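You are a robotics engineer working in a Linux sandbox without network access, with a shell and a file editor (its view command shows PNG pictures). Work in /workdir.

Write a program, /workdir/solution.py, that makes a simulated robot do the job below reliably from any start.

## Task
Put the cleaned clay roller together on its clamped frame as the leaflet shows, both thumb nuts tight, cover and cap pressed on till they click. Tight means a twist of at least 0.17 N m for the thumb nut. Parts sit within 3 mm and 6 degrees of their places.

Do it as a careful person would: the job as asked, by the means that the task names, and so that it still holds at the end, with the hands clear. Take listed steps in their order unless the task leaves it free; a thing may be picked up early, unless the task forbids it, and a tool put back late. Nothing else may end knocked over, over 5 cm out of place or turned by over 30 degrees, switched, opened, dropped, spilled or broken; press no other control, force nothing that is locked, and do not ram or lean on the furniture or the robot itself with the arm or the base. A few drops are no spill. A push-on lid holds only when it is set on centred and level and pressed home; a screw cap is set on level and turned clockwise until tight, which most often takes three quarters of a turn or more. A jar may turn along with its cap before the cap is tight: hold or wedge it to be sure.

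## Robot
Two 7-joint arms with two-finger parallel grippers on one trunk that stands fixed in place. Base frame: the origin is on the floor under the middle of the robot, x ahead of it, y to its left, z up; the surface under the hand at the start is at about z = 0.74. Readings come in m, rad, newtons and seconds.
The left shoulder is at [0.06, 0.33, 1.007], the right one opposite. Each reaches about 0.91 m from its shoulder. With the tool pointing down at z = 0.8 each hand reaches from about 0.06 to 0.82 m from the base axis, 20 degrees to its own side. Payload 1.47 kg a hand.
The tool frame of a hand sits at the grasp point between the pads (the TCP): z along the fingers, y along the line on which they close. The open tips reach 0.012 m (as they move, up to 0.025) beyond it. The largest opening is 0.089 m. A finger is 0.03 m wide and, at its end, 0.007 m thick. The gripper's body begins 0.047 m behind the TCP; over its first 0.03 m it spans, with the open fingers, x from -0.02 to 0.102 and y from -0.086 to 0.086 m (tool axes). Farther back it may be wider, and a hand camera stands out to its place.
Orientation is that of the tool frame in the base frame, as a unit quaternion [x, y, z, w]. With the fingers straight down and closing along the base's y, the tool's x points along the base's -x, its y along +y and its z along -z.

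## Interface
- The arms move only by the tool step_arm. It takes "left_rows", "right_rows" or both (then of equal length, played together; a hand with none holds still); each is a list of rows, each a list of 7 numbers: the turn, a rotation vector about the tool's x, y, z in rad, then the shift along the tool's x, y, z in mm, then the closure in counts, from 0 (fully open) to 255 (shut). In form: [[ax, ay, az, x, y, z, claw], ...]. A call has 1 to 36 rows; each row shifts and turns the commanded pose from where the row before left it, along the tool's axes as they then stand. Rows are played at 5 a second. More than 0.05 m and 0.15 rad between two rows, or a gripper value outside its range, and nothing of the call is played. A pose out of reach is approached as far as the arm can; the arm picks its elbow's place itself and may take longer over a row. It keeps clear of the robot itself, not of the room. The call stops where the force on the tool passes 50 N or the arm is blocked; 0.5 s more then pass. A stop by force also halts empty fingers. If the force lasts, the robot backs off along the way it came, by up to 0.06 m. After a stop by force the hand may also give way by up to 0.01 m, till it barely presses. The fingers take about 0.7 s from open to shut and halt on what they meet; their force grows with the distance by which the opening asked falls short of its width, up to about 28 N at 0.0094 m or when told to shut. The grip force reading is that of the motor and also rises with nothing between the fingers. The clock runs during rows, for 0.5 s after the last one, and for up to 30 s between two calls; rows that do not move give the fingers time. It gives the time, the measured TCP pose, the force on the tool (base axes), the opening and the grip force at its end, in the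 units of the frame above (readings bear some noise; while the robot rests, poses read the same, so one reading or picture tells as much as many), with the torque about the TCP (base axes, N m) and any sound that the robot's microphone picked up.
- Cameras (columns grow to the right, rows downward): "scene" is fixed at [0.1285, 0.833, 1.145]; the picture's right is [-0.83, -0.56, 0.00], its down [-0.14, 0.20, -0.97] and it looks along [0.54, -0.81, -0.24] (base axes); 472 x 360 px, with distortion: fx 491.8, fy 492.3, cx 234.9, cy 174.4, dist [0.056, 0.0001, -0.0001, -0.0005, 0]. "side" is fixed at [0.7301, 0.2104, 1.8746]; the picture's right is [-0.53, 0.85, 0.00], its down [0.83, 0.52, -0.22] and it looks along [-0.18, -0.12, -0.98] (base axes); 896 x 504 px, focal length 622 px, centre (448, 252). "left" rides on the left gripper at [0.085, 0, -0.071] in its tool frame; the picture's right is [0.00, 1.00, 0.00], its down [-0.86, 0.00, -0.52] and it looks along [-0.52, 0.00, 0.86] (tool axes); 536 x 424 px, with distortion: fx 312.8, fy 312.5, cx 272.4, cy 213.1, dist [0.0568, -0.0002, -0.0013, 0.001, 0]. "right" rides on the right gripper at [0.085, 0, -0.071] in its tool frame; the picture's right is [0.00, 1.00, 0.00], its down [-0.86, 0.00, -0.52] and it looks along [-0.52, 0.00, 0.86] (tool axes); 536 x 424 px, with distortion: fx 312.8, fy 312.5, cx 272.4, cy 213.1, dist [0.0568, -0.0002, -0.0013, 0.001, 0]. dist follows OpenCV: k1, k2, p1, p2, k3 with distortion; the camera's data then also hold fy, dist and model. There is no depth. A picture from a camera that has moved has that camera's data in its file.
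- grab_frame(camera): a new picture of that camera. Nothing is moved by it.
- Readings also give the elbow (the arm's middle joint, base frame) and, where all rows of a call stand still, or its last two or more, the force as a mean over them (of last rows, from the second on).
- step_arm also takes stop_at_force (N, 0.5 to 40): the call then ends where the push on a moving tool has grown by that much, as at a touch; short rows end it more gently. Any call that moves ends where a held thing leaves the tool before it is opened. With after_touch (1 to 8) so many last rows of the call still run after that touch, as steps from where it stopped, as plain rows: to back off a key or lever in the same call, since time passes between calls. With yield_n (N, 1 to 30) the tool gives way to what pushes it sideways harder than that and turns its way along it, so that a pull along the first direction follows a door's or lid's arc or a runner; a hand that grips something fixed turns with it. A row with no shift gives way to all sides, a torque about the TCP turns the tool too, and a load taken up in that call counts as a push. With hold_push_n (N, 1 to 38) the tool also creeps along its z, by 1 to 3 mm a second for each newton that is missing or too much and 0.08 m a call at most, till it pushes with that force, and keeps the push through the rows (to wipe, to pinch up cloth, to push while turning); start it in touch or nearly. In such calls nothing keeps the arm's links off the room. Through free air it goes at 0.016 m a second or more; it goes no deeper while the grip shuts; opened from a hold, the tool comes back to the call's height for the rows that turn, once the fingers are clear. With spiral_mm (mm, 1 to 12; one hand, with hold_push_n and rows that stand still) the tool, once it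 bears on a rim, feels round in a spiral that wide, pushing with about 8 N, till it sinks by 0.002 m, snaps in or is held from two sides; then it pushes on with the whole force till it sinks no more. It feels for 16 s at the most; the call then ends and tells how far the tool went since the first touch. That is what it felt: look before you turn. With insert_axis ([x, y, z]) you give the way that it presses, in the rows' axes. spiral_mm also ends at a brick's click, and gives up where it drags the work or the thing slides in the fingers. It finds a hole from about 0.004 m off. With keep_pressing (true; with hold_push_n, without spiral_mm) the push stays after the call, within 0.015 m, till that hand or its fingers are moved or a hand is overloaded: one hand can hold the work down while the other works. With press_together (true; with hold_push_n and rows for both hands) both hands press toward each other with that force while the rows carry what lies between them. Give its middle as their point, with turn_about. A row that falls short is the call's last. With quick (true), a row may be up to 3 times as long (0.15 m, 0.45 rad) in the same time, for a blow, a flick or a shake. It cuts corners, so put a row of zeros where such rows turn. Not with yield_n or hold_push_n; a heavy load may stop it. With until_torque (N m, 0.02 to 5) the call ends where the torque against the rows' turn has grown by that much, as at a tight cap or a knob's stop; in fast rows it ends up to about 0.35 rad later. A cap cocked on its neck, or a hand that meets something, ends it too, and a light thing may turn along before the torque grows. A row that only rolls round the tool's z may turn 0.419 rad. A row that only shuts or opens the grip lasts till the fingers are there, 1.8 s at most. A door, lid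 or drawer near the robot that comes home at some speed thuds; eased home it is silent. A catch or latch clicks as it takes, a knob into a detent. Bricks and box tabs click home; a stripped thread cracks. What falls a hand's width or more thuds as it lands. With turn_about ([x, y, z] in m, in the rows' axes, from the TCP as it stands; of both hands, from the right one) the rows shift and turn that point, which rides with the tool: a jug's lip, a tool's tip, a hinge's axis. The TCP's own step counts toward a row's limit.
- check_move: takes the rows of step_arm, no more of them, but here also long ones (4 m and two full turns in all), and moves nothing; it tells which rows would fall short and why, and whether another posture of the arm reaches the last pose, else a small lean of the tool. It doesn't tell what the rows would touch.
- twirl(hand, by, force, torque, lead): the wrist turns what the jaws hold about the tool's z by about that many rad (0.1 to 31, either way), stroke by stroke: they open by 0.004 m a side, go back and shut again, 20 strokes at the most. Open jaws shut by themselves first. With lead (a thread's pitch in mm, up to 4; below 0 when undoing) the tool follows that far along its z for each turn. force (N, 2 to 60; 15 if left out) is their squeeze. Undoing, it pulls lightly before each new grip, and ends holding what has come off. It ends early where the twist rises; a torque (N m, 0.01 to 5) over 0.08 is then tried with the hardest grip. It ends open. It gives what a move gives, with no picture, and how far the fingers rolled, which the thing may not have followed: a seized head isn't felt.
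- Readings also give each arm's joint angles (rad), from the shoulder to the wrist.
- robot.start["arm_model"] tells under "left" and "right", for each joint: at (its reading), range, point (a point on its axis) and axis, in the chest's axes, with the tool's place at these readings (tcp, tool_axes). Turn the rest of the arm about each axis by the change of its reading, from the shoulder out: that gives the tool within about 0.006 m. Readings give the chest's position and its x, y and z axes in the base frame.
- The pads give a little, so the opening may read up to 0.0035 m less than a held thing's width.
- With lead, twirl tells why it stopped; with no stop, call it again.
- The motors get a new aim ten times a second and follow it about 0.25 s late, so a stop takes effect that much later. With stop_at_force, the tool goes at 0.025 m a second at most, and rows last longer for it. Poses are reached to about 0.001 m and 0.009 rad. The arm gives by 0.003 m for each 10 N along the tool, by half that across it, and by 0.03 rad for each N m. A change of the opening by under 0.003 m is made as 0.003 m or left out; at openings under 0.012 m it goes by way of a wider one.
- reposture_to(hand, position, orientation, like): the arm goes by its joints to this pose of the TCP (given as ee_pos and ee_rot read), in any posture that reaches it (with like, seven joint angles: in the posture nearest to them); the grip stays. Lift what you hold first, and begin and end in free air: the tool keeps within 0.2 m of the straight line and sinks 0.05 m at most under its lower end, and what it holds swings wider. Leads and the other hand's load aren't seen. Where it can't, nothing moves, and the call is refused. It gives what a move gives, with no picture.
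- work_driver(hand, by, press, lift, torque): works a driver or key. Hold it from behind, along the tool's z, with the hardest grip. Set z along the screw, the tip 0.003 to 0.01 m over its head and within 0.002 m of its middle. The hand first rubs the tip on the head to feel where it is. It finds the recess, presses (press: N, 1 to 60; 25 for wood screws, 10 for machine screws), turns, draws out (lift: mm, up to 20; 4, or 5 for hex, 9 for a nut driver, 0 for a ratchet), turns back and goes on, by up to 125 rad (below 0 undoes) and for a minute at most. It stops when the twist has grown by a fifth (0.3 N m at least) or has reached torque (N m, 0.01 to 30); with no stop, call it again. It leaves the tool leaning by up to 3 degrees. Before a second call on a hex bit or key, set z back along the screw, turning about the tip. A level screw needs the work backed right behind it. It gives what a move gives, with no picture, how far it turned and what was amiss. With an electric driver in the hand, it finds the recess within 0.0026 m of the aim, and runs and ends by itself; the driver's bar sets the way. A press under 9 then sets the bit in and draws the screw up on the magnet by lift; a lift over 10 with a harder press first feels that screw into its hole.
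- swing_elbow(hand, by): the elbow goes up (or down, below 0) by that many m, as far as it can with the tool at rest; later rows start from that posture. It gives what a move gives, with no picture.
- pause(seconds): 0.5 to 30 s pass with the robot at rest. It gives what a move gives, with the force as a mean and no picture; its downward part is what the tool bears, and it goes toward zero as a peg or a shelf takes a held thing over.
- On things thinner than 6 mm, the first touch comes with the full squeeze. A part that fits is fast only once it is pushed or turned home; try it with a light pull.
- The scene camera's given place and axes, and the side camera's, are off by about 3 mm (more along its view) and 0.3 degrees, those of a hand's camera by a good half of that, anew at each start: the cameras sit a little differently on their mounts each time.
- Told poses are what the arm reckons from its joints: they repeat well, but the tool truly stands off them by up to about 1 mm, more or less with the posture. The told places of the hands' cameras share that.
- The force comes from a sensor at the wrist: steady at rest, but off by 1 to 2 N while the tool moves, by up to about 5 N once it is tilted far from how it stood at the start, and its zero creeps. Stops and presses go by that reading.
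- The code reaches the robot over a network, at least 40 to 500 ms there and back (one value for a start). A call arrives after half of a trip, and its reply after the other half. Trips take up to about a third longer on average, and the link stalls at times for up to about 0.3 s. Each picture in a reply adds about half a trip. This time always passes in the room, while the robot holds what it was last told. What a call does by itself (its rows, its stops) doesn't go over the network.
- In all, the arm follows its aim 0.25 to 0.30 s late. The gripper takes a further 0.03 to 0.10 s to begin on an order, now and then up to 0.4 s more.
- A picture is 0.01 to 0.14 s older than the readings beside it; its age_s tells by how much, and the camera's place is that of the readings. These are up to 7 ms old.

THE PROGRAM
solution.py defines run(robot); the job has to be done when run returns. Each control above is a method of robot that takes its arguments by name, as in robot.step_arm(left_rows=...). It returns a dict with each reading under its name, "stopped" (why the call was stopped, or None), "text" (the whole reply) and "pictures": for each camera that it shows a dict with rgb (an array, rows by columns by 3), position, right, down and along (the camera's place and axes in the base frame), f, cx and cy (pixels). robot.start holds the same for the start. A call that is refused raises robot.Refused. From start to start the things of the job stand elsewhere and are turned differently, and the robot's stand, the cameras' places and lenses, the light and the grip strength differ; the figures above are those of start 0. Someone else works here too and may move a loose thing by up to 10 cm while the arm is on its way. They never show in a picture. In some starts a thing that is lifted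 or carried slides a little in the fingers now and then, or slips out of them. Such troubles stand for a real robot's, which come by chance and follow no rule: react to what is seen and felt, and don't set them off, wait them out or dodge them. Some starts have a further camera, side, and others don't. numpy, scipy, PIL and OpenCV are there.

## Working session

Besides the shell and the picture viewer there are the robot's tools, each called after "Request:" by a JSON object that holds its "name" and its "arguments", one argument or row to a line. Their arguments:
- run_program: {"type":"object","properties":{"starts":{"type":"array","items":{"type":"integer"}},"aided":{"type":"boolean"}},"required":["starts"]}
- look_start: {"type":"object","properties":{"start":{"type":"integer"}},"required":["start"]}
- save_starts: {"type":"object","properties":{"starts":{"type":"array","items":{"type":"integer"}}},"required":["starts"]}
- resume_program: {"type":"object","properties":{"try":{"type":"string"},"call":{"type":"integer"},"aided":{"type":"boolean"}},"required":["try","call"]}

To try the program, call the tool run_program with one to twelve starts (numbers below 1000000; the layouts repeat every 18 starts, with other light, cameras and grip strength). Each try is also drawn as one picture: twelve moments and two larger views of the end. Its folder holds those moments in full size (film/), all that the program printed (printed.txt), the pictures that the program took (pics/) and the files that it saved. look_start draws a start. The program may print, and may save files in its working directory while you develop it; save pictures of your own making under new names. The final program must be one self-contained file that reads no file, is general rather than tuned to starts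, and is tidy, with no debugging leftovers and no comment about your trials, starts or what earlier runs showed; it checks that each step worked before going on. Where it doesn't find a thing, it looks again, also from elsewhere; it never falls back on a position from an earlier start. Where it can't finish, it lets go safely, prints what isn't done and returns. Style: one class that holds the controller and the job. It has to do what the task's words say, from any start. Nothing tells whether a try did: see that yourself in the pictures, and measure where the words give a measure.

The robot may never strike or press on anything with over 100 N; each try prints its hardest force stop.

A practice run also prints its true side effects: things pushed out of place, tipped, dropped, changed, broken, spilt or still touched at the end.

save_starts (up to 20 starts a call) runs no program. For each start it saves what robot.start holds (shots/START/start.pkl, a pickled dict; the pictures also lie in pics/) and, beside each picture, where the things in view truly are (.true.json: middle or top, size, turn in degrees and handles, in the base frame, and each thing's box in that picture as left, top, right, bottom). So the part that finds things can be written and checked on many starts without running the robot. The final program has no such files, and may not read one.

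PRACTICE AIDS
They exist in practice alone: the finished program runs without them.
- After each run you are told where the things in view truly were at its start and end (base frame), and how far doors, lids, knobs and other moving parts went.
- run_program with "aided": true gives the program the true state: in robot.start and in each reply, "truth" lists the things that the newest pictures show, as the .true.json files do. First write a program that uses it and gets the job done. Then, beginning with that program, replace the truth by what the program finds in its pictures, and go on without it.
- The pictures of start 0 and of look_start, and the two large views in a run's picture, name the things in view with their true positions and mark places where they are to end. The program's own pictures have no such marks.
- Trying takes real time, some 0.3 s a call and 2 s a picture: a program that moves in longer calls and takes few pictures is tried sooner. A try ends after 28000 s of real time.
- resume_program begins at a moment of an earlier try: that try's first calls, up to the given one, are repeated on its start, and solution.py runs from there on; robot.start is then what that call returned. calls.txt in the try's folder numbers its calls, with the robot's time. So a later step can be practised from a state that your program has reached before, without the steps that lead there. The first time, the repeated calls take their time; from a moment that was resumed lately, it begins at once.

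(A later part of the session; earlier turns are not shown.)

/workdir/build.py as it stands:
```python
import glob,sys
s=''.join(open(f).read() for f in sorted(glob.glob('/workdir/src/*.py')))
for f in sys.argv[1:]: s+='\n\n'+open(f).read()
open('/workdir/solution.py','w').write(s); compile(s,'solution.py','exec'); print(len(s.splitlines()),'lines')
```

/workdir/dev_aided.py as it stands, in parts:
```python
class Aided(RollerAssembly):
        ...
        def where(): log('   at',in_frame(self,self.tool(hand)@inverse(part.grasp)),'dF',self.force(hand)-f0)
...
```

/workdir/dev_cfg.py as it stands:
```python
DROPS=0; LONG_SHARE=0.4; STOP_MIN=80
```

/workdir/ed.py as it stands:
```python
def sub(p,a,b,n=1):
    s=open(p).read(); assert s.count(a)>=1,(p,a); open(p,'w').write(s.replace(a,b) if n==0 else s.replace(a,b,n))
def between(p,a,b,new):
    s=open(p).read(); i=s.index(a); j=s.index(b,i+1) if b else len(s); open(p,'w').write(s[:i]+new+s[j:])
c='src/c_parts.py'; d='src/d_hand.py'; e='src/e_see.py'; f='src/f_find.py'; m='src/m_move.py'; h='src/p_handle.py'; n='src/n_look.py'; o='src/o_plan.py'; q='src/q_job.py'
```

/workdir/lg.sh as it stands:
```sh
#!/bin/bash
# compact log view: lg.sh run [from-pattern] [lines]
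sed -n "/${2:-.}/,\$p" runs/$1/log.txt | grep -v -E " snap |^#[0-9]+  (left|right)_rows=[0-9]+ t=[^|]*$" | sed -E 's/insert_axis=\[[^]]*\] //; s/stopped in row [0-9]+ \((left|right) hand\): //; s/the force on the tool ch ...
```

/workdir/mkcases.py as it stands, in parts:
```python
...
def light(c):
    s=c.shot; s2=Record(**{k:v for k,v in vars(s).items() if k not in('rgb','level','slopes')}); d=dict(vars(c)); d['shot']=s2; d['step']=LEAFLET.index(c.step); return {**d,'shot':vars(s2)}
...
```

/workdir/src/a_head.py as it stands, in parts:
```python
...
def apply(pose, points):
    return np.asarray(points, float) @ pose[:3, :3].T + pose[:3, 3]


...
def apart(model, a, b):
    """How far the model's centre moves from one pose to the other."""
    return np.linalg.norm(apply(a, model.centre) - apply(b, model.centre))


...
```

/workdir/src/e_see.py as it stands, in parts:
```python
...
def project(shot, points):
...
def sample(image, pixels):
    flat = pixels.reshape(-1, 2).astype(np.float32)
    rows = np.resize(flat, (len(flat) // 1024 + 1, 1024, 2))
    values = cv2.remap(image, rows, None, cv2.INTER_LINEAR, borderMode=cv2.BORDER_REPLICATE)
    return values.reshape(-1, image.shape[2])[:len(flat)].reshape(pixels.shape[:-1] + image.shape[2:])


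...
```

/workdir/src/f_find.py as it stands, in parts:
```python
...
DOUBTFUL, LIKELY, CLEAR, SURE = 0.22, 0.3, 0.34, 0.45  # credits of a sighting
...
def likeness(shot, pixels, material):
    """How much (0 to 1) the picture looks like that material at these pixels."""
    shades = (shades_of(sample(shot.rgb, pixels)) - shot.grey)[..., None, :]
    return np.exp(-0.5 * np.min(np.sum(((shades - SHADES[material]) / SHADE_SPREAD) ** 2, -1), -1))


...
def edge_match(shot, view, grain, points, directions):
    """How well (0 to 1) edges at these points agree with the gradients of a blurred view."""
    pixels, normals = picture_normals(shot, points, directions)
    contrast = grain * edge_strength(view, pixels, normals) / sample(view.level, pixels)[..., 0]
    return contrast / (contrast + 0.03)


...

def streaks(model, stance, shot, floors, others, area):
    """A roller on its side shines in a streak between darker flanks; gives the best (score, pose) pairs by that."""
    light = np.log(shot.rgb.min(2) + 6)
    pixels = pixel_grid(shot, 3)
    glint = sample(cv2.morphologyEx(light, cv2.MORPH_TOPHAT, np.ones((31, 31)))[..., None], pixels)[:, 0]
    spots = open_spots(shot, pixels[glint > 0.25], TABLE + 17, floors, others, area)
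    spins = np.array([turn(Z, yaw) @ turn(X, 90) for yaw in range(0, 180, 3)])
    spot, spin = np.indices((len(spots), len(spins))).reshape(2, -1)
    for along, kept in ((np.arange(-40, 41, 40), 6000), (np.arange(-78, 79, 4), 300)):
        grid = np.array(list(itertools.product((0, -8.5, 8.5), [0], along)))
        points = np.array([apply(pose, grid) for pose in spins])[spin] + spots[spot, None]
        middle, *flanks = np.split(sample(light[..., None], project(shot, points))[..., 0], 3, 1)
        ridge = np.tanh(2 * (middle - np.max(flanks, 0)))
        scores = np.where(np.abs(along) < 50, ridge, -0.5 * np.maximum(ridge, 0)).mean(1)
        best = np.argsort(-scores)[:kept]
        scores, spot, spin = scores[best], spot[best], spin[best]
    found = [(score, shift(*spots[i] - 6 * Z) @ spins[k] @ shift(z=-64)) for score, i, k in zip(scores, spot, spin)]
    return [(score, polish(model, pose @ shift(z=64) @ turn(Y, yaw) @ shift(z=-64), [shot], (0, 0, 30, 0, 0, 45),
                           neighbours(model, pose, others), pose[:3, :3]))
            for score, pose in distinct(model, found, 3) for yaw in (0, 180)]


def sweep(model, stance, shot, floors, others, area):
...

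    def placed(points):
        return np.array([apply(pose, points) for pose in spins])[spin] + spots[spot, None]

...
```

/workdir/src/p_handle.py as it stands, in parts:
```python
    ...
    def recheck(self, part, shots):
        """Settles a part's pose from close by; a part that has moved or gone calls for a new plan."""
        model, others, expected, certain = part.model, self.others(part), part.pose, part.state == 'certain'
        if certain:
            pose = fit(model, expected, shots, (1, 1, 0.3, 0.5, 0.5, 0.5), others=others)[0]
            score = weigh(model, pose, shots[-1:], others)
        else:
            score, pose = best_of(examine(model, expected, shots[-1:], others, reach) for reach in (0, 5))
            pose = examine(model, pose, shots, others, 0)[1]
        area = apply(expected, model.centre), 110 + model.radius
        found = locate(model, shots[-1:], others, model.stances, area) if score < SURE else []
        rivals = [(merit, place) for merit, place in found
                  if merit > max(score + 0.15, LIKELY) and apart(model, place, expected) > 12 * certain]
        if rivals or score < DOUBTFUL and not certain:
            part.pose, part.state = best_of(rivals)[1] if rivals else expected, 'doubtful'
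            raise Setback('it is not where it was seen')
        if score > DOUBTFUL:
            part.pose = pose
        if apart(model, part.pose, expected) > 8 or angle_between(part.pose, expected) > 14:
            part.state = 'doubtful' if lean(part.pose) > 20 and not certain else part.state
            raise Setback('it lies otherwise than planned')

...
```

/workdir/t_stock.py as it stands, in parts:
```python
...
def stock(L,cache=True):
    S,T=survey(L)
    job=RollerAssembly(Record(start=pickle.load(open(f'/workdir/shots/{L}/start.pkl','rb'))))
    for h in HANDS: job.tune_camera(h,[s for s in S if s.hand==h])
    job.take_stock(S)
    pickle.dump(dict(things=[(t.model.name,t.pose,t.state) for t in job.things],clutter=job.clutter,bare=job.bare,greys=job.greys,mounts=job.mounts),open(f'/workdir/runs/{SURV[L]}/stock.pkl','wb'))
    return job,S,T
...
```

```bash
cd /workdir; grep -H "^survey" runs/020_*/log.txt | cut -c1-50; grep -H "^survey" runs/01[689]_*/log.txt | cut -c1-50; grep -h "===== 0" runs/020_*/log.txt | cut -c1-70; cat /sys/fs/cgroup/memory.max /sys/fs/cgroup/memory.peak /sys/fs/cgroup/memory.events /sys/fs/cgroup/cpu.max 2>/dev/null; free -m; nproc
```

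```text
runs/020_start198/log.txt:survey 279s [('frame', [
runs/020_start199/log.txt:survey 361s [('frame', [
runs/020_start200/log.txt:survey 336s [('frame', [
runs/020_start201/log.txt:survey 391s [('frame', [
runs/020_start202/log.txt:survey 376s [('frame', [
runs/020_start203/log.txt:survey 361s [('frame', [
runs/020_start204/log.txt:survey 269s [('frame', [
runs/020_start205/log.txt:survey 303s [('frame', [
runs/020_start206/log.txt:survey 332s [('frame', [
runs/020_start208/log.txt:survey 367s [('frame', [
runs/020_start213/log.txt:survey 303s [('frame', [
runs/016_start0/log.txt:survey 223s [('frame', [59
runs/016_start1/log.txt:survey 241s [('frame', [59
runs/016_start10/log.txt:survey 246s [('frame', [6
runs/016_start17/log.txt:survey 434s [('frame', [6
runs/016_start2/log.txt:survey 237s [('frame', [64
runs/016_start3/log.txt:survey 237s [('frame', [64
runs/016_start4/log.txt:survey 223s [('frame', [59
runs/016_start5/log.txt:survey 254s [('frame', [54
runs/018_start0/log.txt:survey 263s [('frame', [59
runs/018_start10/log.txt:survey 267s [('frame', [6
runs/018_start114/log.txt:survey 258s [('frame', [
runs/018_start116/log.txt:survey 248s [('frame', [
runs/018_start117/log.txt:survey 269s [('frame', [
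runs/018_start119/log.txt:survey 254s [('frame', [
runs/018_start120/log.txt:survey 362s [('frame', [
runs/018_start2/log.txt:survey 228s [('frame', [64
runs/019_start37/log.txt:survey 300s [('frame', [5
runs/019_start39/log.txt:survey 285s [('frame', [6
runs/019_start40/log.txt:survey 282s [('frame', [5
runs/019_start41/log.txt:survey 319s [('frame', [5
runs/019_start43/log.txt:survey 246s [('frame', [4
runs/019_start49/log.txt:survey 255s [('frame', [5
runs/019_start50/log.txt:survey 230s [('frame', [6
runs/019_start51/log.txt:survey 306s [('frame', [5
runs/019_start52/log.txt:survey 382s [('frame', [5
runs/019_start53/log.txt:survey 250s [('frame', [6
===== 0 bush seen t 80.5 adv 0 04:46
===== 0 bush seen t 74.8 adv 0 04:47
===== 0 bush seen t 80.9 adv 0 04:47
===== 0 bush seen t 75.4 adv 0 04:47
===== 0 bush seen t 75.6 adv 0 04:47
===== 0 bush doubtful t 154.0 adv 1 04:49
===== 0 bush seen t 74.9 adv 0 04:47
===== 0 bush seen t 72.8 adv 0 04:45
===== 0 bush seen t 79.0 adv 0 04:46
===== 0 bush doubtful t 144.5 adv 1 04:47
===== 0 bush certain t 165.0 adv 2 04:48
===== 0 bush doubtful t 240.3 adv 3 04:50
===== 0 bush certain t 260.8 adv 4 04:51
===== 0 bush seen t 81.2 adv 0 04:47
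===== 0 bush seen t 164.6 adv 1 04:49
===== 0 bush seen t 77.2 adv 0 04:46
===== 0 bush seen t 160.2 adv 1 04:48
               total        used        free      shared  buff/cache   available
Mem:            3984         363        3466          13         386        3621
Swap:              0           0           0
2
```

```bash
cd /workdir; cat > t_mem.py <<'P'
import tracemalloc,time,sys,resource
import dev
PK={}; TM={}; stack=[]
def wrap(name,owner=None):
    f=getattr(owner or dev,name)
    def g(*a,**k):
        base,pk=tracemalloc.get_traced_memory()
        if stack: stack[-1]=max(stack[-1],pk)
        stack.append(0); tracemalloc.reset_peak(); t0=time.process_time()
        r=f(*a,**k); pk=max(stack.pop(),tracemalloc.get_traced_memory()[1])
        if stack: stack[-1]=max(stack[-1],pk)
        key=name+(':'+a[0].name if hasattr(a[0],'name') else ''); PK[key]=max(PK.get(key,0),(pk-base)>>20); TM[key]=TM.get(key,0)+time.process_time()-t0
        return r
    setattr(owner or dev,name,g)
for n in 'sweep streaks examine material_maps leaflet_pose calibrate polish plausible make_out'.split(): wrap(n)
from t_stock import *
tracemalloc.start()
for L in map(int,sys.argv[1:]): job,S,T=stock(L)
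print(sorted([(v,k,round(TM[k],1)) for k,v in PK.items()])[::-1][:16],tracemalloc.get_traced_memory()[0]>>20,resource.getrusage(resource.RUSAGE_SELF).ru_maxrss//1024)
print(sorted([(round(v,1),k) for k,v in TM.items()])[::-1][:16])
P
OMP_NUM_THREADS=1 python3 t_mem.py 9
```

```text
[(175, 'sweep:crank', 2.7), (85, 'sweep:gear', 4.3), (63, 'sweep:bush', 2.9), (56, 'sweep:cap', 2.1), (47, 'sweep:thumb nut', 2.5), (46, 'material_maps', 0.6), (43, 'sweep:cover', 0.9), (43, 'polish:thumb nut', 1.9), (43, 'polish:side plate', 2.0), (43, 'polish:gear', 1.7), (43, 'polish:frame', 0.8), (43, 'polish:cover', 1.1), (43, 'polish:bush', 1.8), (43, 'examine:thumb nut', 3.0), (43, 'examine:side plate', 5.8), (43, 'examine:gear', 4.9)] 78 873
[(5.8, 'examine:side plate'), (4.9, 'examine:gear'), (4.3, 'sweep:gear'), (3.2, 'examine:bush'), (3.0, 'examine:thumb nut'), (2.9, 'sweep:bush'), (2.7, 'sweep:crank'), (2.7, 'examine:frame'), (2.5, 'sweep:thumb nut'), (2.4, 'examine:cover'), (2.1, 'sweep:cap'), (2.0, 'polish:side plate'), (1.9, 'polish:thumb nut'), (1.8, 'polish:bush'), (1.7, 'polish:gear'), (1.3, 'leaflet_pose')]
```

```bash
cd /workdir; for r in 198 206; do echo "--- $r"; ./lg.sh 020_start$r "===== 6" 400 | grep -v -E "weigh|examine" | cut -c1-200 | head -16; grep -B3 "slipped out" runs/020_start$r/log.txt | head -5 | cut -c1-260; done; for r in 199 208; do echo "--- $r";  grep -B3 "inspect_load it has slipped out" runs/020_start$r/log.txt | cut -c1-260; done
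```

```text
--- 198
===== 6 side plate seen t 433.1 adv 6 04:55
 plan right 11.3 stop [452.5 226.5 740. ] lean [0] w 54 tilt [30, 30] yaw [-26, 0] tip [-49.9 0. 8.8] 0s
 recheck no truth
#200 r8 saf=7 t=450.7 [ 841.1 -234.8 793.5] F [0.1, 0.8, 0.2] w 63.6
 recheck no truth
#205 r10 saf=7.0 t=458.8 [ 840.6 -234.8 767.5] F [0.4, 0.6, 0.2] w 63.6
 lower left -0.3
 fit side plate 0.68 d[-0.58 -0.14 0.04] w[-0.01 -1.01 -0.16]
 inhand no truth
#215 r17 t=482.0 [491. 224.6 811. ] F [0.5, 0.6, -0.1] w 0.0 q [43, 49, 21, 80, -59, 50, 94] | the held thing left the tool
 !! inspect_load it has slipped out
 !! carry it has slipped out
===== 6 side plate lost t 487.9 adv 7 04:56
 found side plate [449.7 213.12 739.98] no truth 13s
 scrutiny side plate certain [449.71 213.36 745.8 ] no truth 29s
===== 6 side plate certain t 526.4 adv 8 04:57
#212  right_rows=10 t=470.0 [ 841.7 -234.5  807.3] F [0.2, 0.9, -2.8] T [-0.16, -0.1, -0.07] w 54.0
#214  right_rows=36 t=478.4 [431.6 -13.6 837.3] F [0.2, 0.8, -3.1] T [-0.1, -0.13, -0.06] w 54.0 q [27, 9, 18, 135, -61, 30, 101]
#215  right_rows=17 t=482.0 [491.  224.6 811. ] F [0.5, 0.6, -0.1] T [-0.08, 0.04, -0.05] w 0.0 q [43, 49, 21, 80, -59, 50, 94] | stopped in row 15 (right hand): the held thing left the tool; the commanded pose is now the measured one
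  !! inspect_load it has slipped out
  !! carry it has slipped out
--- 206
===== 6 side plate seen t 440.7 adv 6 04:55
 plan right 0.8 final w 54 tilt [10, 15] yaw [-7, 90] tip [-4.6 0. 0.2] 0s
 recheck no truth
#208 r8 saf=7 t=456.4 [ 770.3 -235.6 794.1] F [0.5, 0.4, 0.0] w 63.7
 recheck no truth
#214 r10 saf=7.0 t=466.3 [ 770. -235.3 769. ] F [0.2, 0.2, 0.2] w 63.7
 lower left -0.0
 fit side plate 0.69 d[-0.16 -0.17 -0.13] w[-0.06 0.06 0.16]
 inhand no truth
#221 r28 t=477.6 [ 733.9 -169.8 856.4] F [0.0, 0.2, 0.3] w 0.0 q [1, 46, 18, 73, -16, 55, 10] | the held thing left the tool
 !! inspect_load it has slipped out
 !! carry it has slipped out
 !! install it has slipped out
===== 6 side plate lost t 483.5 adv 7 04:56
 found side plate [ 748.98 -205.67 747.24] no truth 5s
 scrutiny side plate certain [ 750.65 -205.7 754.49] no truth 26s
  inhand no truth
#219  right_rows=10 t=474.7 [ 769.7 -235.   808.4] F [0.2, 0.3, -2.8] T [-0.05, 0.01, 0.0] w 54.1
#221  right_rows=28 t=477.6 [ 733.9 -169.8  856.4] F [0.0, 0.2, 0.3] T [-0.03, 0.0, 0.02] w 0.0 q [1, 46, 18, 73, -16, 55, 10] | stopped in row 9 (right hand): the held thing left the tool; the commanded pose is now the measured one
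  !! inspect_load it has slipped out
  !! carry it has slipped out
--- 199
      fit thumb nut 0.89 d[0.23 0.06 0.07] w[-0.03 -0.06  0.  ]
  inhand no truth
#227  left_rows=10 t=463.9 [407.2 185.2 806.6] F [0.1, 0.5, 0.0] T [-0.05, 0.0, -0.01] w 0.0 | stopped in row 7 (left hand): the held thing left the tool; the commanded pose is now the measured one
  !! inspect_load it has slipped out
--
  inhand no truth
#348  left_rows=10 t=980.9 [475.1 -37.1 812.1] F [0.0, -0.2, -1.2] T [0.05, -0.01, -0.01] w 17.1
#350  left_rows=35 t=983.7 [500.5 -17.6 861.9] F [-0.8, -0.1, -1.0] T [0.04, -0.11, -0.01] w 0.0 q [18, 25, 23, 104, -12, 53, -62] | stopped in row 10 (left hand): the held thing left the tool; the commanded pose is now the measured one
  !! inspect_load it has slipped out
--- 208
  inhand no truth
#432  right_rows=10 t=1224.3 [483.9  65.  808.3] F [-0.5, 0.5, -0.6] T [-0.08, -0.09, -0.04] w 17.5
#434  right_rows=30 t=1228.3 [548.3  32.9 909.6] F [-0.4, 0.5, -0.2] T [-0.07, -0.09, -0.04] w 0.0 q [4, 37, 43, 86, -26, 68, 66] | heard: thud stopped in row 14 (right hand): the held thing left the tool; the commanded pose is now the measured one
  !! inspect_load it has slipped out
```

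```bash
cd /workdir; ./lg.sh 020_start201 "===== 3" 400 | grep -v -E "weigh|examine" | cut -c1-200 | head -34;  echo; ./lg.sh 020_start202 "===== 0" 400 | grep -v -E "weigh|examine" | cut -c1-200 | head -34; echo;  ./lg.sh 020_start205 "===== 0" 400 | cut -c1-200 | head -40
```

```text
===== 3 short roller seen t 310.6 adv 5 04:53
 plan left 6.5 final w 22 tilt [45, 45] yaw [15, 0] tip [ 2.3 8.5 110.3] 2s
 recheck no truth
#145 r8 saf=7 t=320.9 [590.4 287.7 898.9] F [-0.1, 0.1, -0.1] w 32.4
 recheck no truth
#151 r10 saf=7.0 t=329.7 [590.6 288.5 874. ] F [-0.1, 0.0, -0.4] w 32.4
 lower left 0.2
 fit short roller 0.67 d[ 0.13 -0.03 0.02] w[0.04 0.4 0.42]
 inhand no truth
#158 r10 t=338.7 [590.7 289.2 910.3] F [0.1, 0.0, -3.2] w 7.2 | the held thing left the tool
 fit short roller 0.30 d[0.49 0.03 0.01] w[-0.01 -0.84 -0.84]
 fit short roller 0.40 d[ 0.05 0.03 -0.03] w[ 0.03 -0.52 -1.79]
 fit short roller 0.54 d[-0.3 0.01 -0.29] w[ 0.01 1.19 -1.14]
 fit short roller 0.61 d[-0.24 0.04 0.43] w[-0.01 0.22 -0.65]
 inhand no truth
 fit short roller 0.57 d[-0.12 -0.01 0.14] w[-0.01 0.63 -0.14]
 fit short roller 0.49 d[-0.04 0.08 0.09] w[ 0.02 0.19 -2.05]
 inhand no truth
 fit frame 0.74 d[ 1.22 0.01 -0.01] w[ 0.01 -0.01 -0.03]
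#165 r36 saf=7.0 t=356.2 [650.8 -56.9 976.4] F [-0.3, 0.2, -3.1] w 6.7
#166 r32 saf=7.0 t=359.8 [651.2 -57.4 925.5] F [-0.2, 0.1, -2.1] w 6.7 | TOUCH
 lower left 42.5
 fit short roller 0.42 d[0.06 0.1 0.04] w[-0.12 0.11 0.11]
 fit short roller 0.47 d[0.05 0.01 0.04] w[-0.06 0.19 0.03]
 fit short roller 0.51 d[ 0.05 -0.27 0. ] w[ 0.47 -0. -0.34]
 fit short roller 0.13 d[ 0.16 -0.02 -0.1 ] w[0.05 0.08 0. ]
 seated False [-0.3 0.11 8. ] [51.22 13.73 30.63] yaw 14.6 lean 0.5 no truth
 !! install it does not seem to be home
===== 3 short roller doubtful t 363.3 adv 6 04:54
#172 reposture_to t=371.5 [ 430.2 619.7 1059.8] F [-0.2, 0.1, 0.0] w 16.8 q [-16, -2, -22, 104, -1, 78, 1]
 scrutiny short roller certain [656.52 -56.48 835.09] no truth 45s
===== 4 spacer tube seen t 398.2 adv 7 04:55
 plan left 1.2 final w 15.6 tilt [15, 15] yaw [45, -60] tip [-0.4 1.5 92. ] 0s
 recheck no truth

===== 0 bush seen t 75.6 adv 0 04:47
 plan left 2.5 final w 19.0 tilt [0, 0] yaw [0, 60] tip [-5. 0. 10.7] 1s
 recheck no truth
#49 r8 saf=7 t=123.5 [510.5 -1.9 800. ] F [-0.1, -0.1, -0.1] w 27.6
 recheck no truth
#55 r10 saf=7.0 t=132.4 [510.2 -1.3 775.5] F [-0.2, 0.0, 0.0] w 27.6
 lower left -0.2
 fit bush 0.66 d[-0.11 0.04 0.01] w[-0.01 -0.23 -0. ]
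 inhand no truth
 fit bush 0.61 d[-0.03 -0.04 -0.06] w[-0.02 -0.15 0. ]
 fit bush 0.49 d[-0.04 -0.13 0.53] w[-0.06 0.72 0.01]
 inhand no truth
 fit frame 0.71 d[ 0.14 -0.43 0.07] w[-0.02 -0. 0.03]
#64 r10 saf=7.0 t=147.4 [605. -12.1 796.4] F [-0.2, 0.0, 0.3] w 19.6 | TOUCH
 lower left 7.8
#65 r10 hold_push_n=10 t=150.1 [604.9 -12.2 796.3] F [-3.1, 2.1, 10.1] w 19.6
 fit bush 0.74 d[ 0.32 -0.27 0.14] w[-0.1 0.16 -0. ]
 fit bush 0.82 d[ 1.27 1.44 -0.57] w[-0.12 0.19 0. ]
 fit bush 0.34 d[ 0.41 -0.22 -0.05] w[-0.14 0.08 -0. ]
 fit bush 0.33 d[ 0.63 0.14 -0.15] w[-0.17 0.05 -0. ]
 seated False [ 1.86 -0.37 3.43] [49.98 14.25 24.39] yaw 150.1 lean 0.2 no truth
 !! install it does not seem to be home
===== 0 bush doubtful t 154.0 adv 1 04:49
 scrutiny bush certain [606.82 -8.06 768.65] no truth 52s
===== 1 bush seen t 180.9 adv 2 04:50
 plan left 3.7 final w 19.0 tilt [0, 0] yaw [15, -165] tip [4.8 1.3 9.2] 1s
#84 reposture_to t=204.6 [ 429.3 -619.9 1060.4] F [0.0, 0.0, 0.5] w 88.8 q [-52, -2, 14, 104, 1, 78, 0]
 recheck no truth
#88 r8 saf=7 t=213.0 [694.1 166.6 798.6] F [-0.3, 0.0, 0.1] w 30.0
 recheck no truth
#94 r10 saf=7.0 t=221.8 [693.6 167.5 775.1] F [-0.3, 0.0, 0.1] w 30.0
 lower left 0.9
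 fit bush 0.72 d[ 0.01 -0.13 0.02] w[-0.01 -0.43 -0. ]
 inhand no truth

===== 0 bush seen t 79.0 adv 0 04:46
 plan left 2.5 final w 19.0 tilt [0, 0] yaw [-90, 60] tip [ 0. 0. 10.7] 2s
#46 reposture_to t=119.6 [ 430.6 -619.7 1059.8] F [-0.1, -0.4, 0.2] w 88.8 q [-32, -2, -6, 104, 0, 78, 0]
 examine 0.24 [558.29 101.4 748.49] yaw -0 lean 0
 examine 0.37 [557.74 99.63 748.48] yaw -0 lean 1
 examine 0.37 [557.74 99.64 748.48] yaw -0 lean 1
 examine 0.36 [557.71 99.69 748.5 ] yaw 0 lean 0
 examine 0.36 [557.71 99.7 748.49] yaw -0 lean 0
 examine 0.36 [557.75 99.65 748.5 ] yaw -0 lean 0
 examine 0.09 [520.82 127.48 768.8 ] yaw -0 lean 0
 examine 0.45 [558.01 100.42 748.49] yaw -0 lean 180
 examine 0.26 [555.71 99.44 748.5 ] yaw -0 lean 180
 examine 0.27 [555.8 99.47 748.5 ] yaw -0 lean 180
 examine 0.44 [557.55 100.48 748.5 ] yaw 0 lean 180
 examine 0.31 [557.65 101.04 749.08] yaw 2 lean 77
 examine 0.26 [557.78 97.81 749.46] yaw 12 lean 70
 examine 0.27 [558.38 98.44 749. ] yaw 112 lean 76
 examine 0.40 [557.69 100.31 750.06] yaw 4 lean 60
 examine 0.25 [557.44 97.97 749.21] yaw 173 lean 80
 examine 0.22 [558.63 94.65 749.28] yaw -157 lean 82
 examine 0.16 [558.69 94.35 750.33] yaw 155 lean 94
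 examine 0.20 [556.03 98.09 749.34] yaw 5 lean 82
 recheck no truth
#50 r8 saf=7 t=132.5 [558.2 100. 800.9] F [-0.4, -0.3, 0.0] w 27.5
 examine 0.29 [557.28 99.62 748.47] yaw -0 lean 1
 examine 0.24 [557.64 97.92 748.47] yaw -0 lean 1
 examine 0.33 [557.49 99.64 748.46] yaw -0 lean 1
 examine 0.22 [557.61 93.76 748.49] yaw -0 lean 0
 examine 0.22 [557.89 97.99 748.49] yaw 0 lean 0
 examine 0.21 [557.99 91.41 748.49] yaw -0 lean 0
 examine 0.00 [464.73 122.06 748.5 ] yaw -0 lean 0
 examine 0.43 [557.59 99.59 748.51] yaw 0 lean 180
 examine 0.43 [557.54 99.61 748.5 ] yaw 0 lean 180
 examine 0.43 [557.35 101.01 748.52] yaw -0 lean 180
 examine 0.43 [557.4 100.95 748.52] yaw -0 lean 180
 examine 0.20 [557.85 97.15 749.57] yaw 2 lean 70
 examine 0.23 [555.59 99.29 749.74] yaw -2 lean 67
 examine 0.17 [558.91 95.14 749.71] yaw 158 lean 68
 examine 0.32 [556.85 100.03 749.55] yaw 11 lean 67
 examine 0.26 [557.43 100.17 749.47] yaw 2 lean 87
```

```bash
cd /workdir; cat > /tmp/e.py <<'P'
from ed import *
sub(f,'''def streaks(model''','''def batches(count, samples):
    """Slices that split so many candidates into lots of a modest size."""
    size = 40000 // samples
    return [slice(first, first + size) for first in range(0, count, size)]


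def streaks(model''')
sub(f,'''        points = np.array([apply(pose, grid) for pose in spins])[spin] + spots[spot, None]
        middle, *flanks = np.split(sample(light[..., None], project(shot, points))[..., 0], 3, 1)
        ridge = np.tanh(2 * (middle - np.max(flanks, 0)))
        scores = np.where(np.abs(along) < 50, ridge, -0.5 * np.maximum(ridge, 0)).mean(1)
''','''        grids, scores = np.array([apply(pose, grid) for pose in spins]), np.zeros(len(spot))
        for lot in batches(len(spot), len(grid)):
            pixels = project(shot, grids[spin[lot]] + spots[spot[lot], None])
            middle, *flanks = np.split(sample(light[..., None], pixels)[..., 0], 3, 1)
            ridge = np.tanh(2 * (middle - np.max(flanks, 0)))
            scores[lot] = np.where(np.abs(along) < 50, ridge, -0.5 * np.maximum(ridge, 0)).mean(1)
''')
between(f,'''    def placed(points):''','''        best = np.argsort(-scores)[:kept]
        scores, spot, spin = scores[best], spot[best], spin[best]
    return distinct''','''    def placed(points, lot):
        return np.array([apply(pose, points) for pose in spins])[spin[lot]] + spots[spot[lot], None]

    for samples, kept in ((6, 12000), (14, 2000), (40, 300), (100, 300)):
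        picked, patches = random.integers(len(edges), size=samples), random.integers(len(skin), size=samples // 2)
        for lot in batches(len(spot), samples):
            points, ahead = placed(edges[picked], lot), placed(edges[picked] + directions[picked], lot)
            scores[lot] += edge_match(shot, view, grain, points, ahead - points).sum(1)
            for colour in set(colours[patches]):
                points = placed(skin[patches][colours[patches] == colour], lot)
                scores[lot] += likeness(shot, project(shot, points), colour).sum(1)
''')
sub(h,'''        rivals = [(merit, place) for merit, place in found
                  if merit > max(score + 0.15, LIKELY) and apart(model, place, expected) > 12 * certain]''','''        rivals = [(merit, place) for merit, place in found if apart(model, place, expected) > 12 * certain
                  and merit > max(score + (0.15 if certain or angle_of_axes(place, pose) < 45 else 0.05), LIKELY)]''')
P
sed -i 's/angle_of_axes(place, pose) < 45/place[:3, 2] @ pose[:3, 2] > 0/' /tmp/e.py; PYTHONPATH=.:$PYTHONPATH python3 /tmp/e.py; OMP_NUM_THREADS=1 python3 t_mem.py 9; OMP_NUM_THREADS=1 python3 t_stock.py 9; grep -c spiral runs/020_*/log.txt | tr '\n' ' '; for r in 198 200 204 205; do ./lg.sh 020_start$r "===== 0" 400 | sed '/===== 2/,$d' | grep -E "plan|spiral|fit frame|fit bush.*d|lower left|TOUCH" | grep -B6 -A3 spiral | cut -c1-230 | head -11; echo; done
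```

```text
[(63, 'sweep:bush', 2.9), (56, 'sweep:cap', 2.0), (47, 'sweep:thumb nut', 2.4), (47, 'sweep:gear', 4.4), (46, 'material_maps', 0.6), (43, 'polish:thumb nut', 1.9), (43, 'polish:side plate', 1.8), (43, 'polish:gear', 1.6), (43, 'polish:frame', 0.8), (43, 'polish:cover', 1.0), (43, 'polish:bush', 1.8), (43, 'examine:thumb nut', 3.0), (43, 'examine:side plate', 5.2), (43, 'examine:gear', 4.7), (43, 'examine:frame', 2.6), (43, 'examine:cover', 2.3)] 78 873
[(5.2, 'examine:side plate'), (4.7, 'examine:gear'), (4.4, 'sweep:gear'), (3.2, 'examine:bush'), (3.0, 'examine:thumb nut'), (2.9, 'sweep:bush'), (2.6, 'examine:frame'), (2.5, 'sweep:crank'), (2.4, 'sweep:thumb nut'), (2.3, 'examine:cover'), (2.0, 'sweep:cap'), (1.9, 'polish:thumb nut'), (1.8, 'polish:side plate'), (1.8, 'polish:bush'), (1.6, 'polish:gear'), (1.2, 'leaflet_pose')]
9 board68 bush67 bush58 long59 short62 tube71 tube57 plate64 nut62 nut55 gear59 gear47 cover64 crank55 cap73 leaf [187.   1.] -93 731 36
runs/020_start198/log.txt:3 runs/020_start199/log.txt:1 runs/020_start200/log.txt:5 runs/020_start201/log.txt:4 runs/020_start202/log.txt:0 runs/020_start203/log.txt:0 runs/020_start204/log.txt:2 runs/020_start205/log.txt:3 runs/020_start206/log.txt:2 runs/020_start207/log.txt:0 runs/020_start208/log.txt:1 runs/020_start213/log.txt:0  fit bush 0.73 d[ 0.2 -0.01 0.07] w[ 0. -0.94 -0. ]
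 fit bush 0.71 d[-0.05 0.01 -0.36] w[-0. -0.93 0. ]
 fit bush 0.64 d[-0.03 -0. -0.4 ] w[-0.01 -1.33 -0. ]
 fit frame 0.65 d[0.85 0.42 0.02] w[ 0.01 -0.01 -0.05]
#65 r10 saf=7.0 t=165.0 [610.1 -8.3 807. ] F [-0.3, -0.4, 0.5] w 19.2 | TOUCH
 lower left 16.2
#66 r3 hold_push_n=12 spiral_mm=3 t=172.1 [607.3 -6.9 799.5] F [0.1, -0.3, 1.5] w 19.6 | the right tool went since the first touch: [-0.0035, 0.0012, -0.0078] it sank and bears again, or is held from two sides
#67 r6 saf=7.0 t=173.6 [607.4 -6.8 799.5] F [-0.1, 0.0, 0.7] w 19.6 | TOUCH
 lower left 8.7
 fit bush 0.74 d[ 0.17 -0.4 -0.03] w[ 0.18 0.12 -0. ]
--

 fit bush 0.73 d[-0.31 -0.03 -0.01] w[-0.02 0.11 0. ]
 fit bush 0.73 d[ 0.01 -0.01 -0.04] w[ 0.01 -0.23 0. ]
 fit bush 0.44 d[-0.04 -0.09 -0.11] w[-0.05 1.05 -0. ]
 fit frame 0.62 d[-0.33 0.12 -0.21] w[-0.01 0.01 -0. ]
#70 r10 saf=7.0 t=170.7 [661.4 44. 807.2] F [0.0, -0.4, -0.1] w 20.0 | TOUCH
 lower left 16.8
#71 r3 hold_push_n=12 spiral_mm=3 t=177.3 [660.1 47. 798.1] F [-0.5, -0.7, 0.6] w 20.0 | the left tool went since the first touch: [-0.0013, 0.0028, -0.0093] it sank and bears again, or is held from two sides
#72 r6 saf=7.0 t=178.8 [660.4 46.7 798. ] F [-0.1, -0.6, 0.0] w 20.0 | TOUCH
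 lower left 7.6
 fit bush 0.66 d[ 0.09 -0.03 0.06] w[ 0.02 -0.07 -0. ]
--

 fit bush 0.65 d[ 0.71 -0.14 0.09] w[-0.03 -0.75 -0. ]
 fit bush 0.66 d[-0.04 0.02 0.01] w[0.01 0.02 0. ]
 fit bush 0.54 d[-0.03 -0.04 -0.06] w[-0.03 0.97 -0. ]
 fit frame 0.63 d[-0.02 0.61 0.01] w[-0.02 -0.02 0.02]
#64 r10 saf=7.0 t=144.4 [ 508.3 -106.9 805.2] F [-0.5, 0.2, 0.1] w 19.9 | TOUCH
 lower left 16.3
#65 r3 hold_push_n=12 spiral_mm=3 t=150.0 [ 506.5 -107.7 796.3] F [-0.2, 0.1, 0.6] w 19.9 | the left tool went since the first touch: [-0.0022, -0.0005, -0.0088] it sank and bears again, or is held from two sides
#66 r6 saf=7.0 t=151.3 [ 506.7 -107.9 796.3] F [-0.2, 0.2, 0.0] w 19.9 | TOUCH
 lower left 7.4
 fit bush 0.79 d[ 0.3 -0.15 0.27] w[-0.26 0.17 0. ]
--

 fit bush 0.69 d[-0.8 0.36 -0.01] w[ 0.04 -0.47 0.02]
 fit bush 0.64 d[-0.02 -0.35 0.06] w[-0.12 -0.64 0.09]
 fit bush 0.52 d[-0.05 -0.28 0.06] w[-0.1 -0.56 0.08]
 fit frame 0.61 d[-0.35 0.14 -0.07] w[0. 0.01 0.03]
#128 r10 saf=7.0 t=319.3 [ 492.7 -107. 801.8] F [-1.0, 0.1, 0.0] w 19.2 | TOUCH
 lower left 16.1
#129 r3 hold_push_n=12 spiral_mm=3 t=322.1 [ 491.1 -106.3 795. ] F [-0.8, -0.2, 0.4] w 19.2 | the left tool went since the first touch: [-0.0012, 0.0006, -0.007] it sank and bears again, or is held from two sides
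#130 r6 saf=7.0 t=323.4 [ 491.1 -106.3 795. ] F [-0.6, -0.1, 0.3] w 19.2 | TOUCH
 lower left 9.3
 fit bush 0.78 d[0.19 0.02 0.09] w[ 0.05 0.18 -0. ]
--
```

```bash
cd /workdir; echo "DROPS=0.5; LONG_SHARE=1.0; STOP_MIN=55" > dev_cfg.py; python3 build.py dev_base.py dev_cfg.py dev_log.py; rm -rf src_bak021; cp -r src src_bak021
```

```text
2098 lines
```

Request:
{"name": "run_program", "arguments": {
  "starts": [300,301,302,304,305,306,307,308],
  "aided": true
}}

```text
start 300: the simulator could not run this start; take another

start 301: the program ran to its end; ended at 1254 s after 446 calls; force stops 0; side effects: none; picture: runs/021_start301/film.png
truly, at the start (base frame, m): roller bush middle [0.429, 0.359, 0.748], turned 116.0 degrees; long roller middle [0.65, 0.386, 0.83], turned -64.0 degrees; roller gear middle [0.421, 0.119, 0.748], turned 34.0 degrees; roller bush middle [0.385, 0.379, 0.748], turned 162.0 degrees; short roller middle [0.621, 0.446, 0.818], turned -64.0 degrees; roller gear middle [0.459, -0.024, 0.748], turned -146.0 degrees; spacer tube middle [0.592, 0.506, 0.815], turned -64.0 degrees; spacer tube middle [0.502, 0.463, 0.815], turned -64.0 degrees; roller side plate middle [0.685, -0.192, 0.758], turned 75.0 degrees; roller hand crank middle [0.444, -0.281, 0.761], turned 106.0 degrees; thumb nut middle [0.724, 0.047, 0.748], turned 97.0 degrees; thumb nut middle [0.553, -0.008, 0.748], turned -74.0 degrees; gear cover middle [0.716, 0.149, 0.75], turned 10.0 degrees; shaft cap middle [0.563, -0.064, 0.748], turned -30.0 degrees
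truly, at the end (base frame, m): long roller middle [0.583, 0.093, 0.847], turned -169.0 degrees; roller gear middle [0.421, 0.119, 0.748], turned 34.0 degrees; roller bush middle [0.583, 0.093, 0.769], turned 89.0 degrees; short roller middle [0.608, 0.092, 0.835], turned -164.0 degrees; roller gear middle [0.459, -0.024, 0.748], turned -146.0 degrees; spacer tube middle [0.608, 0.148, 0.824], turned 30.0 degrees; spacer tube middle [0.582, 0.202, 0.824], turned -58.0 degrees; roller side plate middle [0.595, 0.144, 0.885], turned -90.0 degrees; roller hand crank middle [0.444, -0.281, 0.761], turned 106.0 degrees; thumb nut middle [0.724, 0.047, 0.748], turned 97.0 degrees; thumb nut middle [0.553, -0.008, 0.748], turned -74.0 degrees; gear cover middle [0.716, 0.149, 0.75], turned 10.0 degrees; shaft cap middle [0.563, -0.064, 0.748], turned -30.0 degrees; roller leaflet middle [0.859, 0.162, 0.873], turned -90.0 degrees; roller parts board middle [0.446, 0.325, 0.76], turned -110.0 degrees; cheek rest middle [0.67, -0.163, 0.746], turned -104.0 degrees
truly, parts that move: pink mailer left inner wall turns from 90 (shut) to 0 (open) degrees: 0 at the start, 0 to 0 on the way, 0 at the end
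The bush needs another try: it is not where it was seen.
The long roller needs another try: it does not go in.
The long roller needs another try: a closer look does not show it.
The spacer tube needs another try: it has slipped out.
The spacer tube needs another try: it has slipped out.
The side plate needs another try: it has slipped out.
ABORT long mode done

start 302: the simulator could not run this start; take another

start 304: the simulator could not run this start; take another

start 305: the simulator could not run this start; take another

start 306: the program ran to its end; ended at 1149 s after 456 calls; force stops 0; side effects: none; picture: runs/021_start306/film.png
truly, at the start (base frame, m): roller bush middle [0.552, 0.102, 0.76], turned -6.0 degrees; long roller middle [0.681, 0.304, 0.83], turned -87.0 degrees; roller gear middle [0.441, -0.059, 0.748], turned 142.0 degrees; roller bush middle [0.591, 0.176, 0.748], turned -121.0 degrees; short roller middle [0.677, 0.37, 0.818], turned -87.0 degrees; roller gear middle [0.376, 0.053, 0.748], turned 137.0 degrees; spacer tube middle [0.673, 0.437, 0.815], turned -87.0 degrees; spacer tube middle [0.573, 0.431, 0.815], turned -87.0 degrees; roller side plate middle [0.806, -0.219, 0.746], turned 154.0 degrees; roller hand crank middle [0.637, -0.121, 0.761], turned -136.0 degrees; thumb nut middle [0.516, -0.161, 0.748], turned -40.0 degrees; thumb nut middle [0.693, 0.131, 0.748], turned 160.0 degrees; gear cover middle [0.431, -0.36, 0.75], turned -80.0 degrees; shaft cap middle [0.481, -0.219, 0.748], turned -44.0 degrees
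truly, at the end (base frame, m): roller bush middle [0.608, -0.007, 0.77], turned 150.0 degrees; long roller middle [0.583, -0.007, 0.847], turned 179.0 degrees; roller gear middle [0.441, -0.059, 0.748], turned 142.0 degrees; roller bush middle [0.583, -0.007, 0.769], turned -15.0 degrees; short roller middle [0.608, -0.007, 0.835], turned -175.0 degrees; roller gear middle [0.376, 0.053, 0.748], turned 137.0 degrees; spacer tube middle [0.581, 0.102, 0.824], turned -7.0 degrees; spacer tube middle [0.608, 0.048, 0.824], turned -22.0 degrees; roller side plate middle [0.595, 0.044, 0.885], turned -90.0 degrees; roller hand crank middle [0.637, -0.121, 0.761], turned -136.0 degrees; thumb nut middle [0.516, -0.161, 0.748], turned -40.0 degrees; thumb nut middle [0.706, 0.132, 0.748], turned 156.0 degrees; gear cover middle [0.431, -0.36, 0.75], turned -80.0 degrees; shaft cap middle [0.481, -0.219, 0.748], turned -44.0 degrees; roller leaflet middle [0.875, 0.079, 0.873], turned -95.0 degrees; wrapped clay bar middle [0.485, -0.66, 0.749], turned -82.0 degrees
The short roller needs another try: it has slipped out.
The spacer tube needs another try: it has slipped out.
The spacer tube needs another try: it has slipped out.
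The side plate needs another try: it has slipped out.
The side plate needs another try: it is not where it was seen.
ABORT long mode done

start 307: the program ran to its end; ended at 1184 s after 455 calls; force stops 0; side effects: none; picture: runs/021_start307/film.png
truly, at the start (base frame, m): roller bush middle [0.558, 0.189, 0.76], turned 47.0 degrees; long roller middle [0.51, 0.315, 0.83], turned -98.0 degrees; roller gear middle [0.664, -0.296, 0.748], turned -167.0 degrees; roller bush middle [0.711, 0.252, 0.748], turned 175.0 degrees; short roller middle [0.519, 0.382, 0.818], turned -98.0 degrees; roller gear middle [0.475, -0.037, 0.748], turned -142.0 degrees; spacer tube middle [0.528, 0.448, 0.815], turned -98.0 degrees; spacer tube middle [0.428, 0.461, 0.815], turned -98.0 degrees; roller side plate middle [0.632, -0.109, 0.753], turned 6.0 degrees; roller hand crank middle [0.452, 0.067, 0.761], turned 175.0 degrees; thumb nut middle [0.407, 0.186, 0.748], turned -160.0 degrees; thumb nut middle [0.492, -0.286, 0.748], turned -178.0 degrees; gear cover middle [0.696, 0.058, 0.75], turned -70.0 degrees; shaft cap middle [0.395, -0.168, 0.748], turned -136.0 degrees; roller parts board middle [0.469, 0.386, 0.76], turned -98.0 degrees
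truly, at the end (base frame, m): roller bush middle [0.608, 0.043, 0.769], turned 138.0 degrees; long roller middle [0.583, 0.043, 0.847], turned -16.0 degrees; roller gear middle [0.664, -0.296, 0.748], turned -167.0 degrees; roller bush middle [0.583, 0.043, 0.769], turned -14.0 degrees; short roller middle [0.608, 0.043, 0.835], turned 105.0 degrees; roller gear middle [0.475, -0.037, 0.748], turned -142.0 degrees; spacer tube middle [0.608, 0.098, 0.824], turned 150.0 degrees; spacer tube middle [0.582, 0.152, 0.824], turned 90.0 degrees; roller side plate middle [0.595, 0.094, 0.885], turned -90.0 degrees; roller hand crank middle [0.452, 0.067, 0.761], turned 175.0 degrees; thumb nut middle [0.407, 0.186, 0.748], turned -160.0 degrees; thumb nut middle [0.492, -0.286, 0.748], turned -178.0 degrees; gear cover middle [0.696, 0.058, 0.75], turned -70.0 degrees; shaft cap middle [0.395, -0.168, 0.748], turned -136.0 degrees; roller leaflet middle [0.882, 0.022, 0.873], turned -85.0 degrees; wrapped clay bar middle [0.485, -0.61, 0.749], turned -82.0 degrees
truly, parts that move: pink mailer left inner wall turns from 90 (shut) to 0 (open) degrees: 0 at the start, 0 to 0 on the way, 0 at the end
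The bush needs another try: it is not where it was seen.
The long roller needs another try: it has slipped out.
The short roller needs another try: it is not where it was seen.
The short roller needs another try: it has slipped out.
The spacer tube needs another try: it has slipped out.
The spacer tube needs another try: it has slipped out.
ABORT long mode done

start 308: the program ran to its end; ended at 1134 s after 489 calls; force stops 0; side effects: none; picture: runs/021_start308/film.png
truly, at the start (base frame, m): roller bush middle [0.751, 0.211, 0.748], turned 45.0 degrees; long roller middle [0.767, 0.358, 0.83], turned -82.0 degrees; roller gear middle [0.698, -0.1, 0.748], turned -26.0 degrees; roller bush middle [0.481, 0.329, 0.748], turned -55.0 degrees; short roller middle [0.757, 0.424, 0.818], turned -82.0 degrees; roller gear middle [0.525, -0.242, 0.748], turned -95.0 degrees; spacer tube middle [0.748, 0.491, 0.815], turned -82.0 degrees; spacer tube middle [0.649, 0.476, 0.815], turned -82.0 degrees; roller side plate middle [0.665, -0.331, 0.746], turned -174.0 degrees; roller hand crank middle [0.5, -0.012, 0.761], turned -47.0 degrees; thumb nut middle [0.492, 0.137, 0.748], turned 80.0 degrees; thumb nut middle [0.566, 0.432, 0.748], turned -72.0 degrees; gear cover middle [0.46, -0.108, 0.75], turned 118.0 degrees; shaft cap middle [0.518, -0.305, 0.748], turned 13.0 degrees
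truly, at the end (base frame, m): roller bush middle [0.658, 0.043, 0.77], turned 59.0 degrees; long roller middle [0.633, 0.044, 0.847], turned 61.0 degrees; roller gear middle [0.698, -0.1, 0.748], turned -26.0 degrees; roller bush middle [0.633, 0.043, 0.769], turned -120.0 degrees; short roller middle [0.74, 0.426, 0.833], turned 25.0 degrees; roller gear middle [0.525, -0.242, 0.748], turned -95.0 degrees; spacer tube middle [0.745, 0.491, 0.815], turned -82.0 degrees; spacer tube middle [0.646, 0.477, 0.815], turned -82.0 degrees; roller side plate middle [0.665, -0.331, 0.746], turned -174.0 degrees; roller hand crank middle [0.5, -0.012, 0.761], turned -47.0 degrees; thumb nut middle [0.492, 0.137, 0.748], turned 80.0 degrees; thumb nut middle [0.566, 0.432, 0.748], turned -72.0 degrees; gear cover middle [0.46, -0.108, 0.75], turned 118.0 degrees; shaft cap middle [0.518, -0.305, 0.748], turned 13.0 degrees; roller leaflet middle [0.921, 0.02, 0.873], turned -79.0 degrees; wrapped clay bar middle [0.535, -0.61, 0.749], turned -82.0 degrees
truly, parts that move: pink mailer left inner wall turns from 90 (shut) to 0 (open) degrees: 0 at the start, 0 to 0 on the way, 0 at the end; pink mailer left front ear turns from 90 (shut) to 0 (open) degrees: -0 at the start, -0 to -0 on the way, -0 at the end
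The bush needs another try: it has slipped out.
The long roller needs another try: it has slipped out.
The short roller needs another try: the arm was stopped on its way.
The short roller needs another try: it has slipped out.
The short roller needs another try: no way leads there.
The short roller needs another try: a closer look does not show it.
The short roller needs another try: it is out of reach.
ABORT hunts
```

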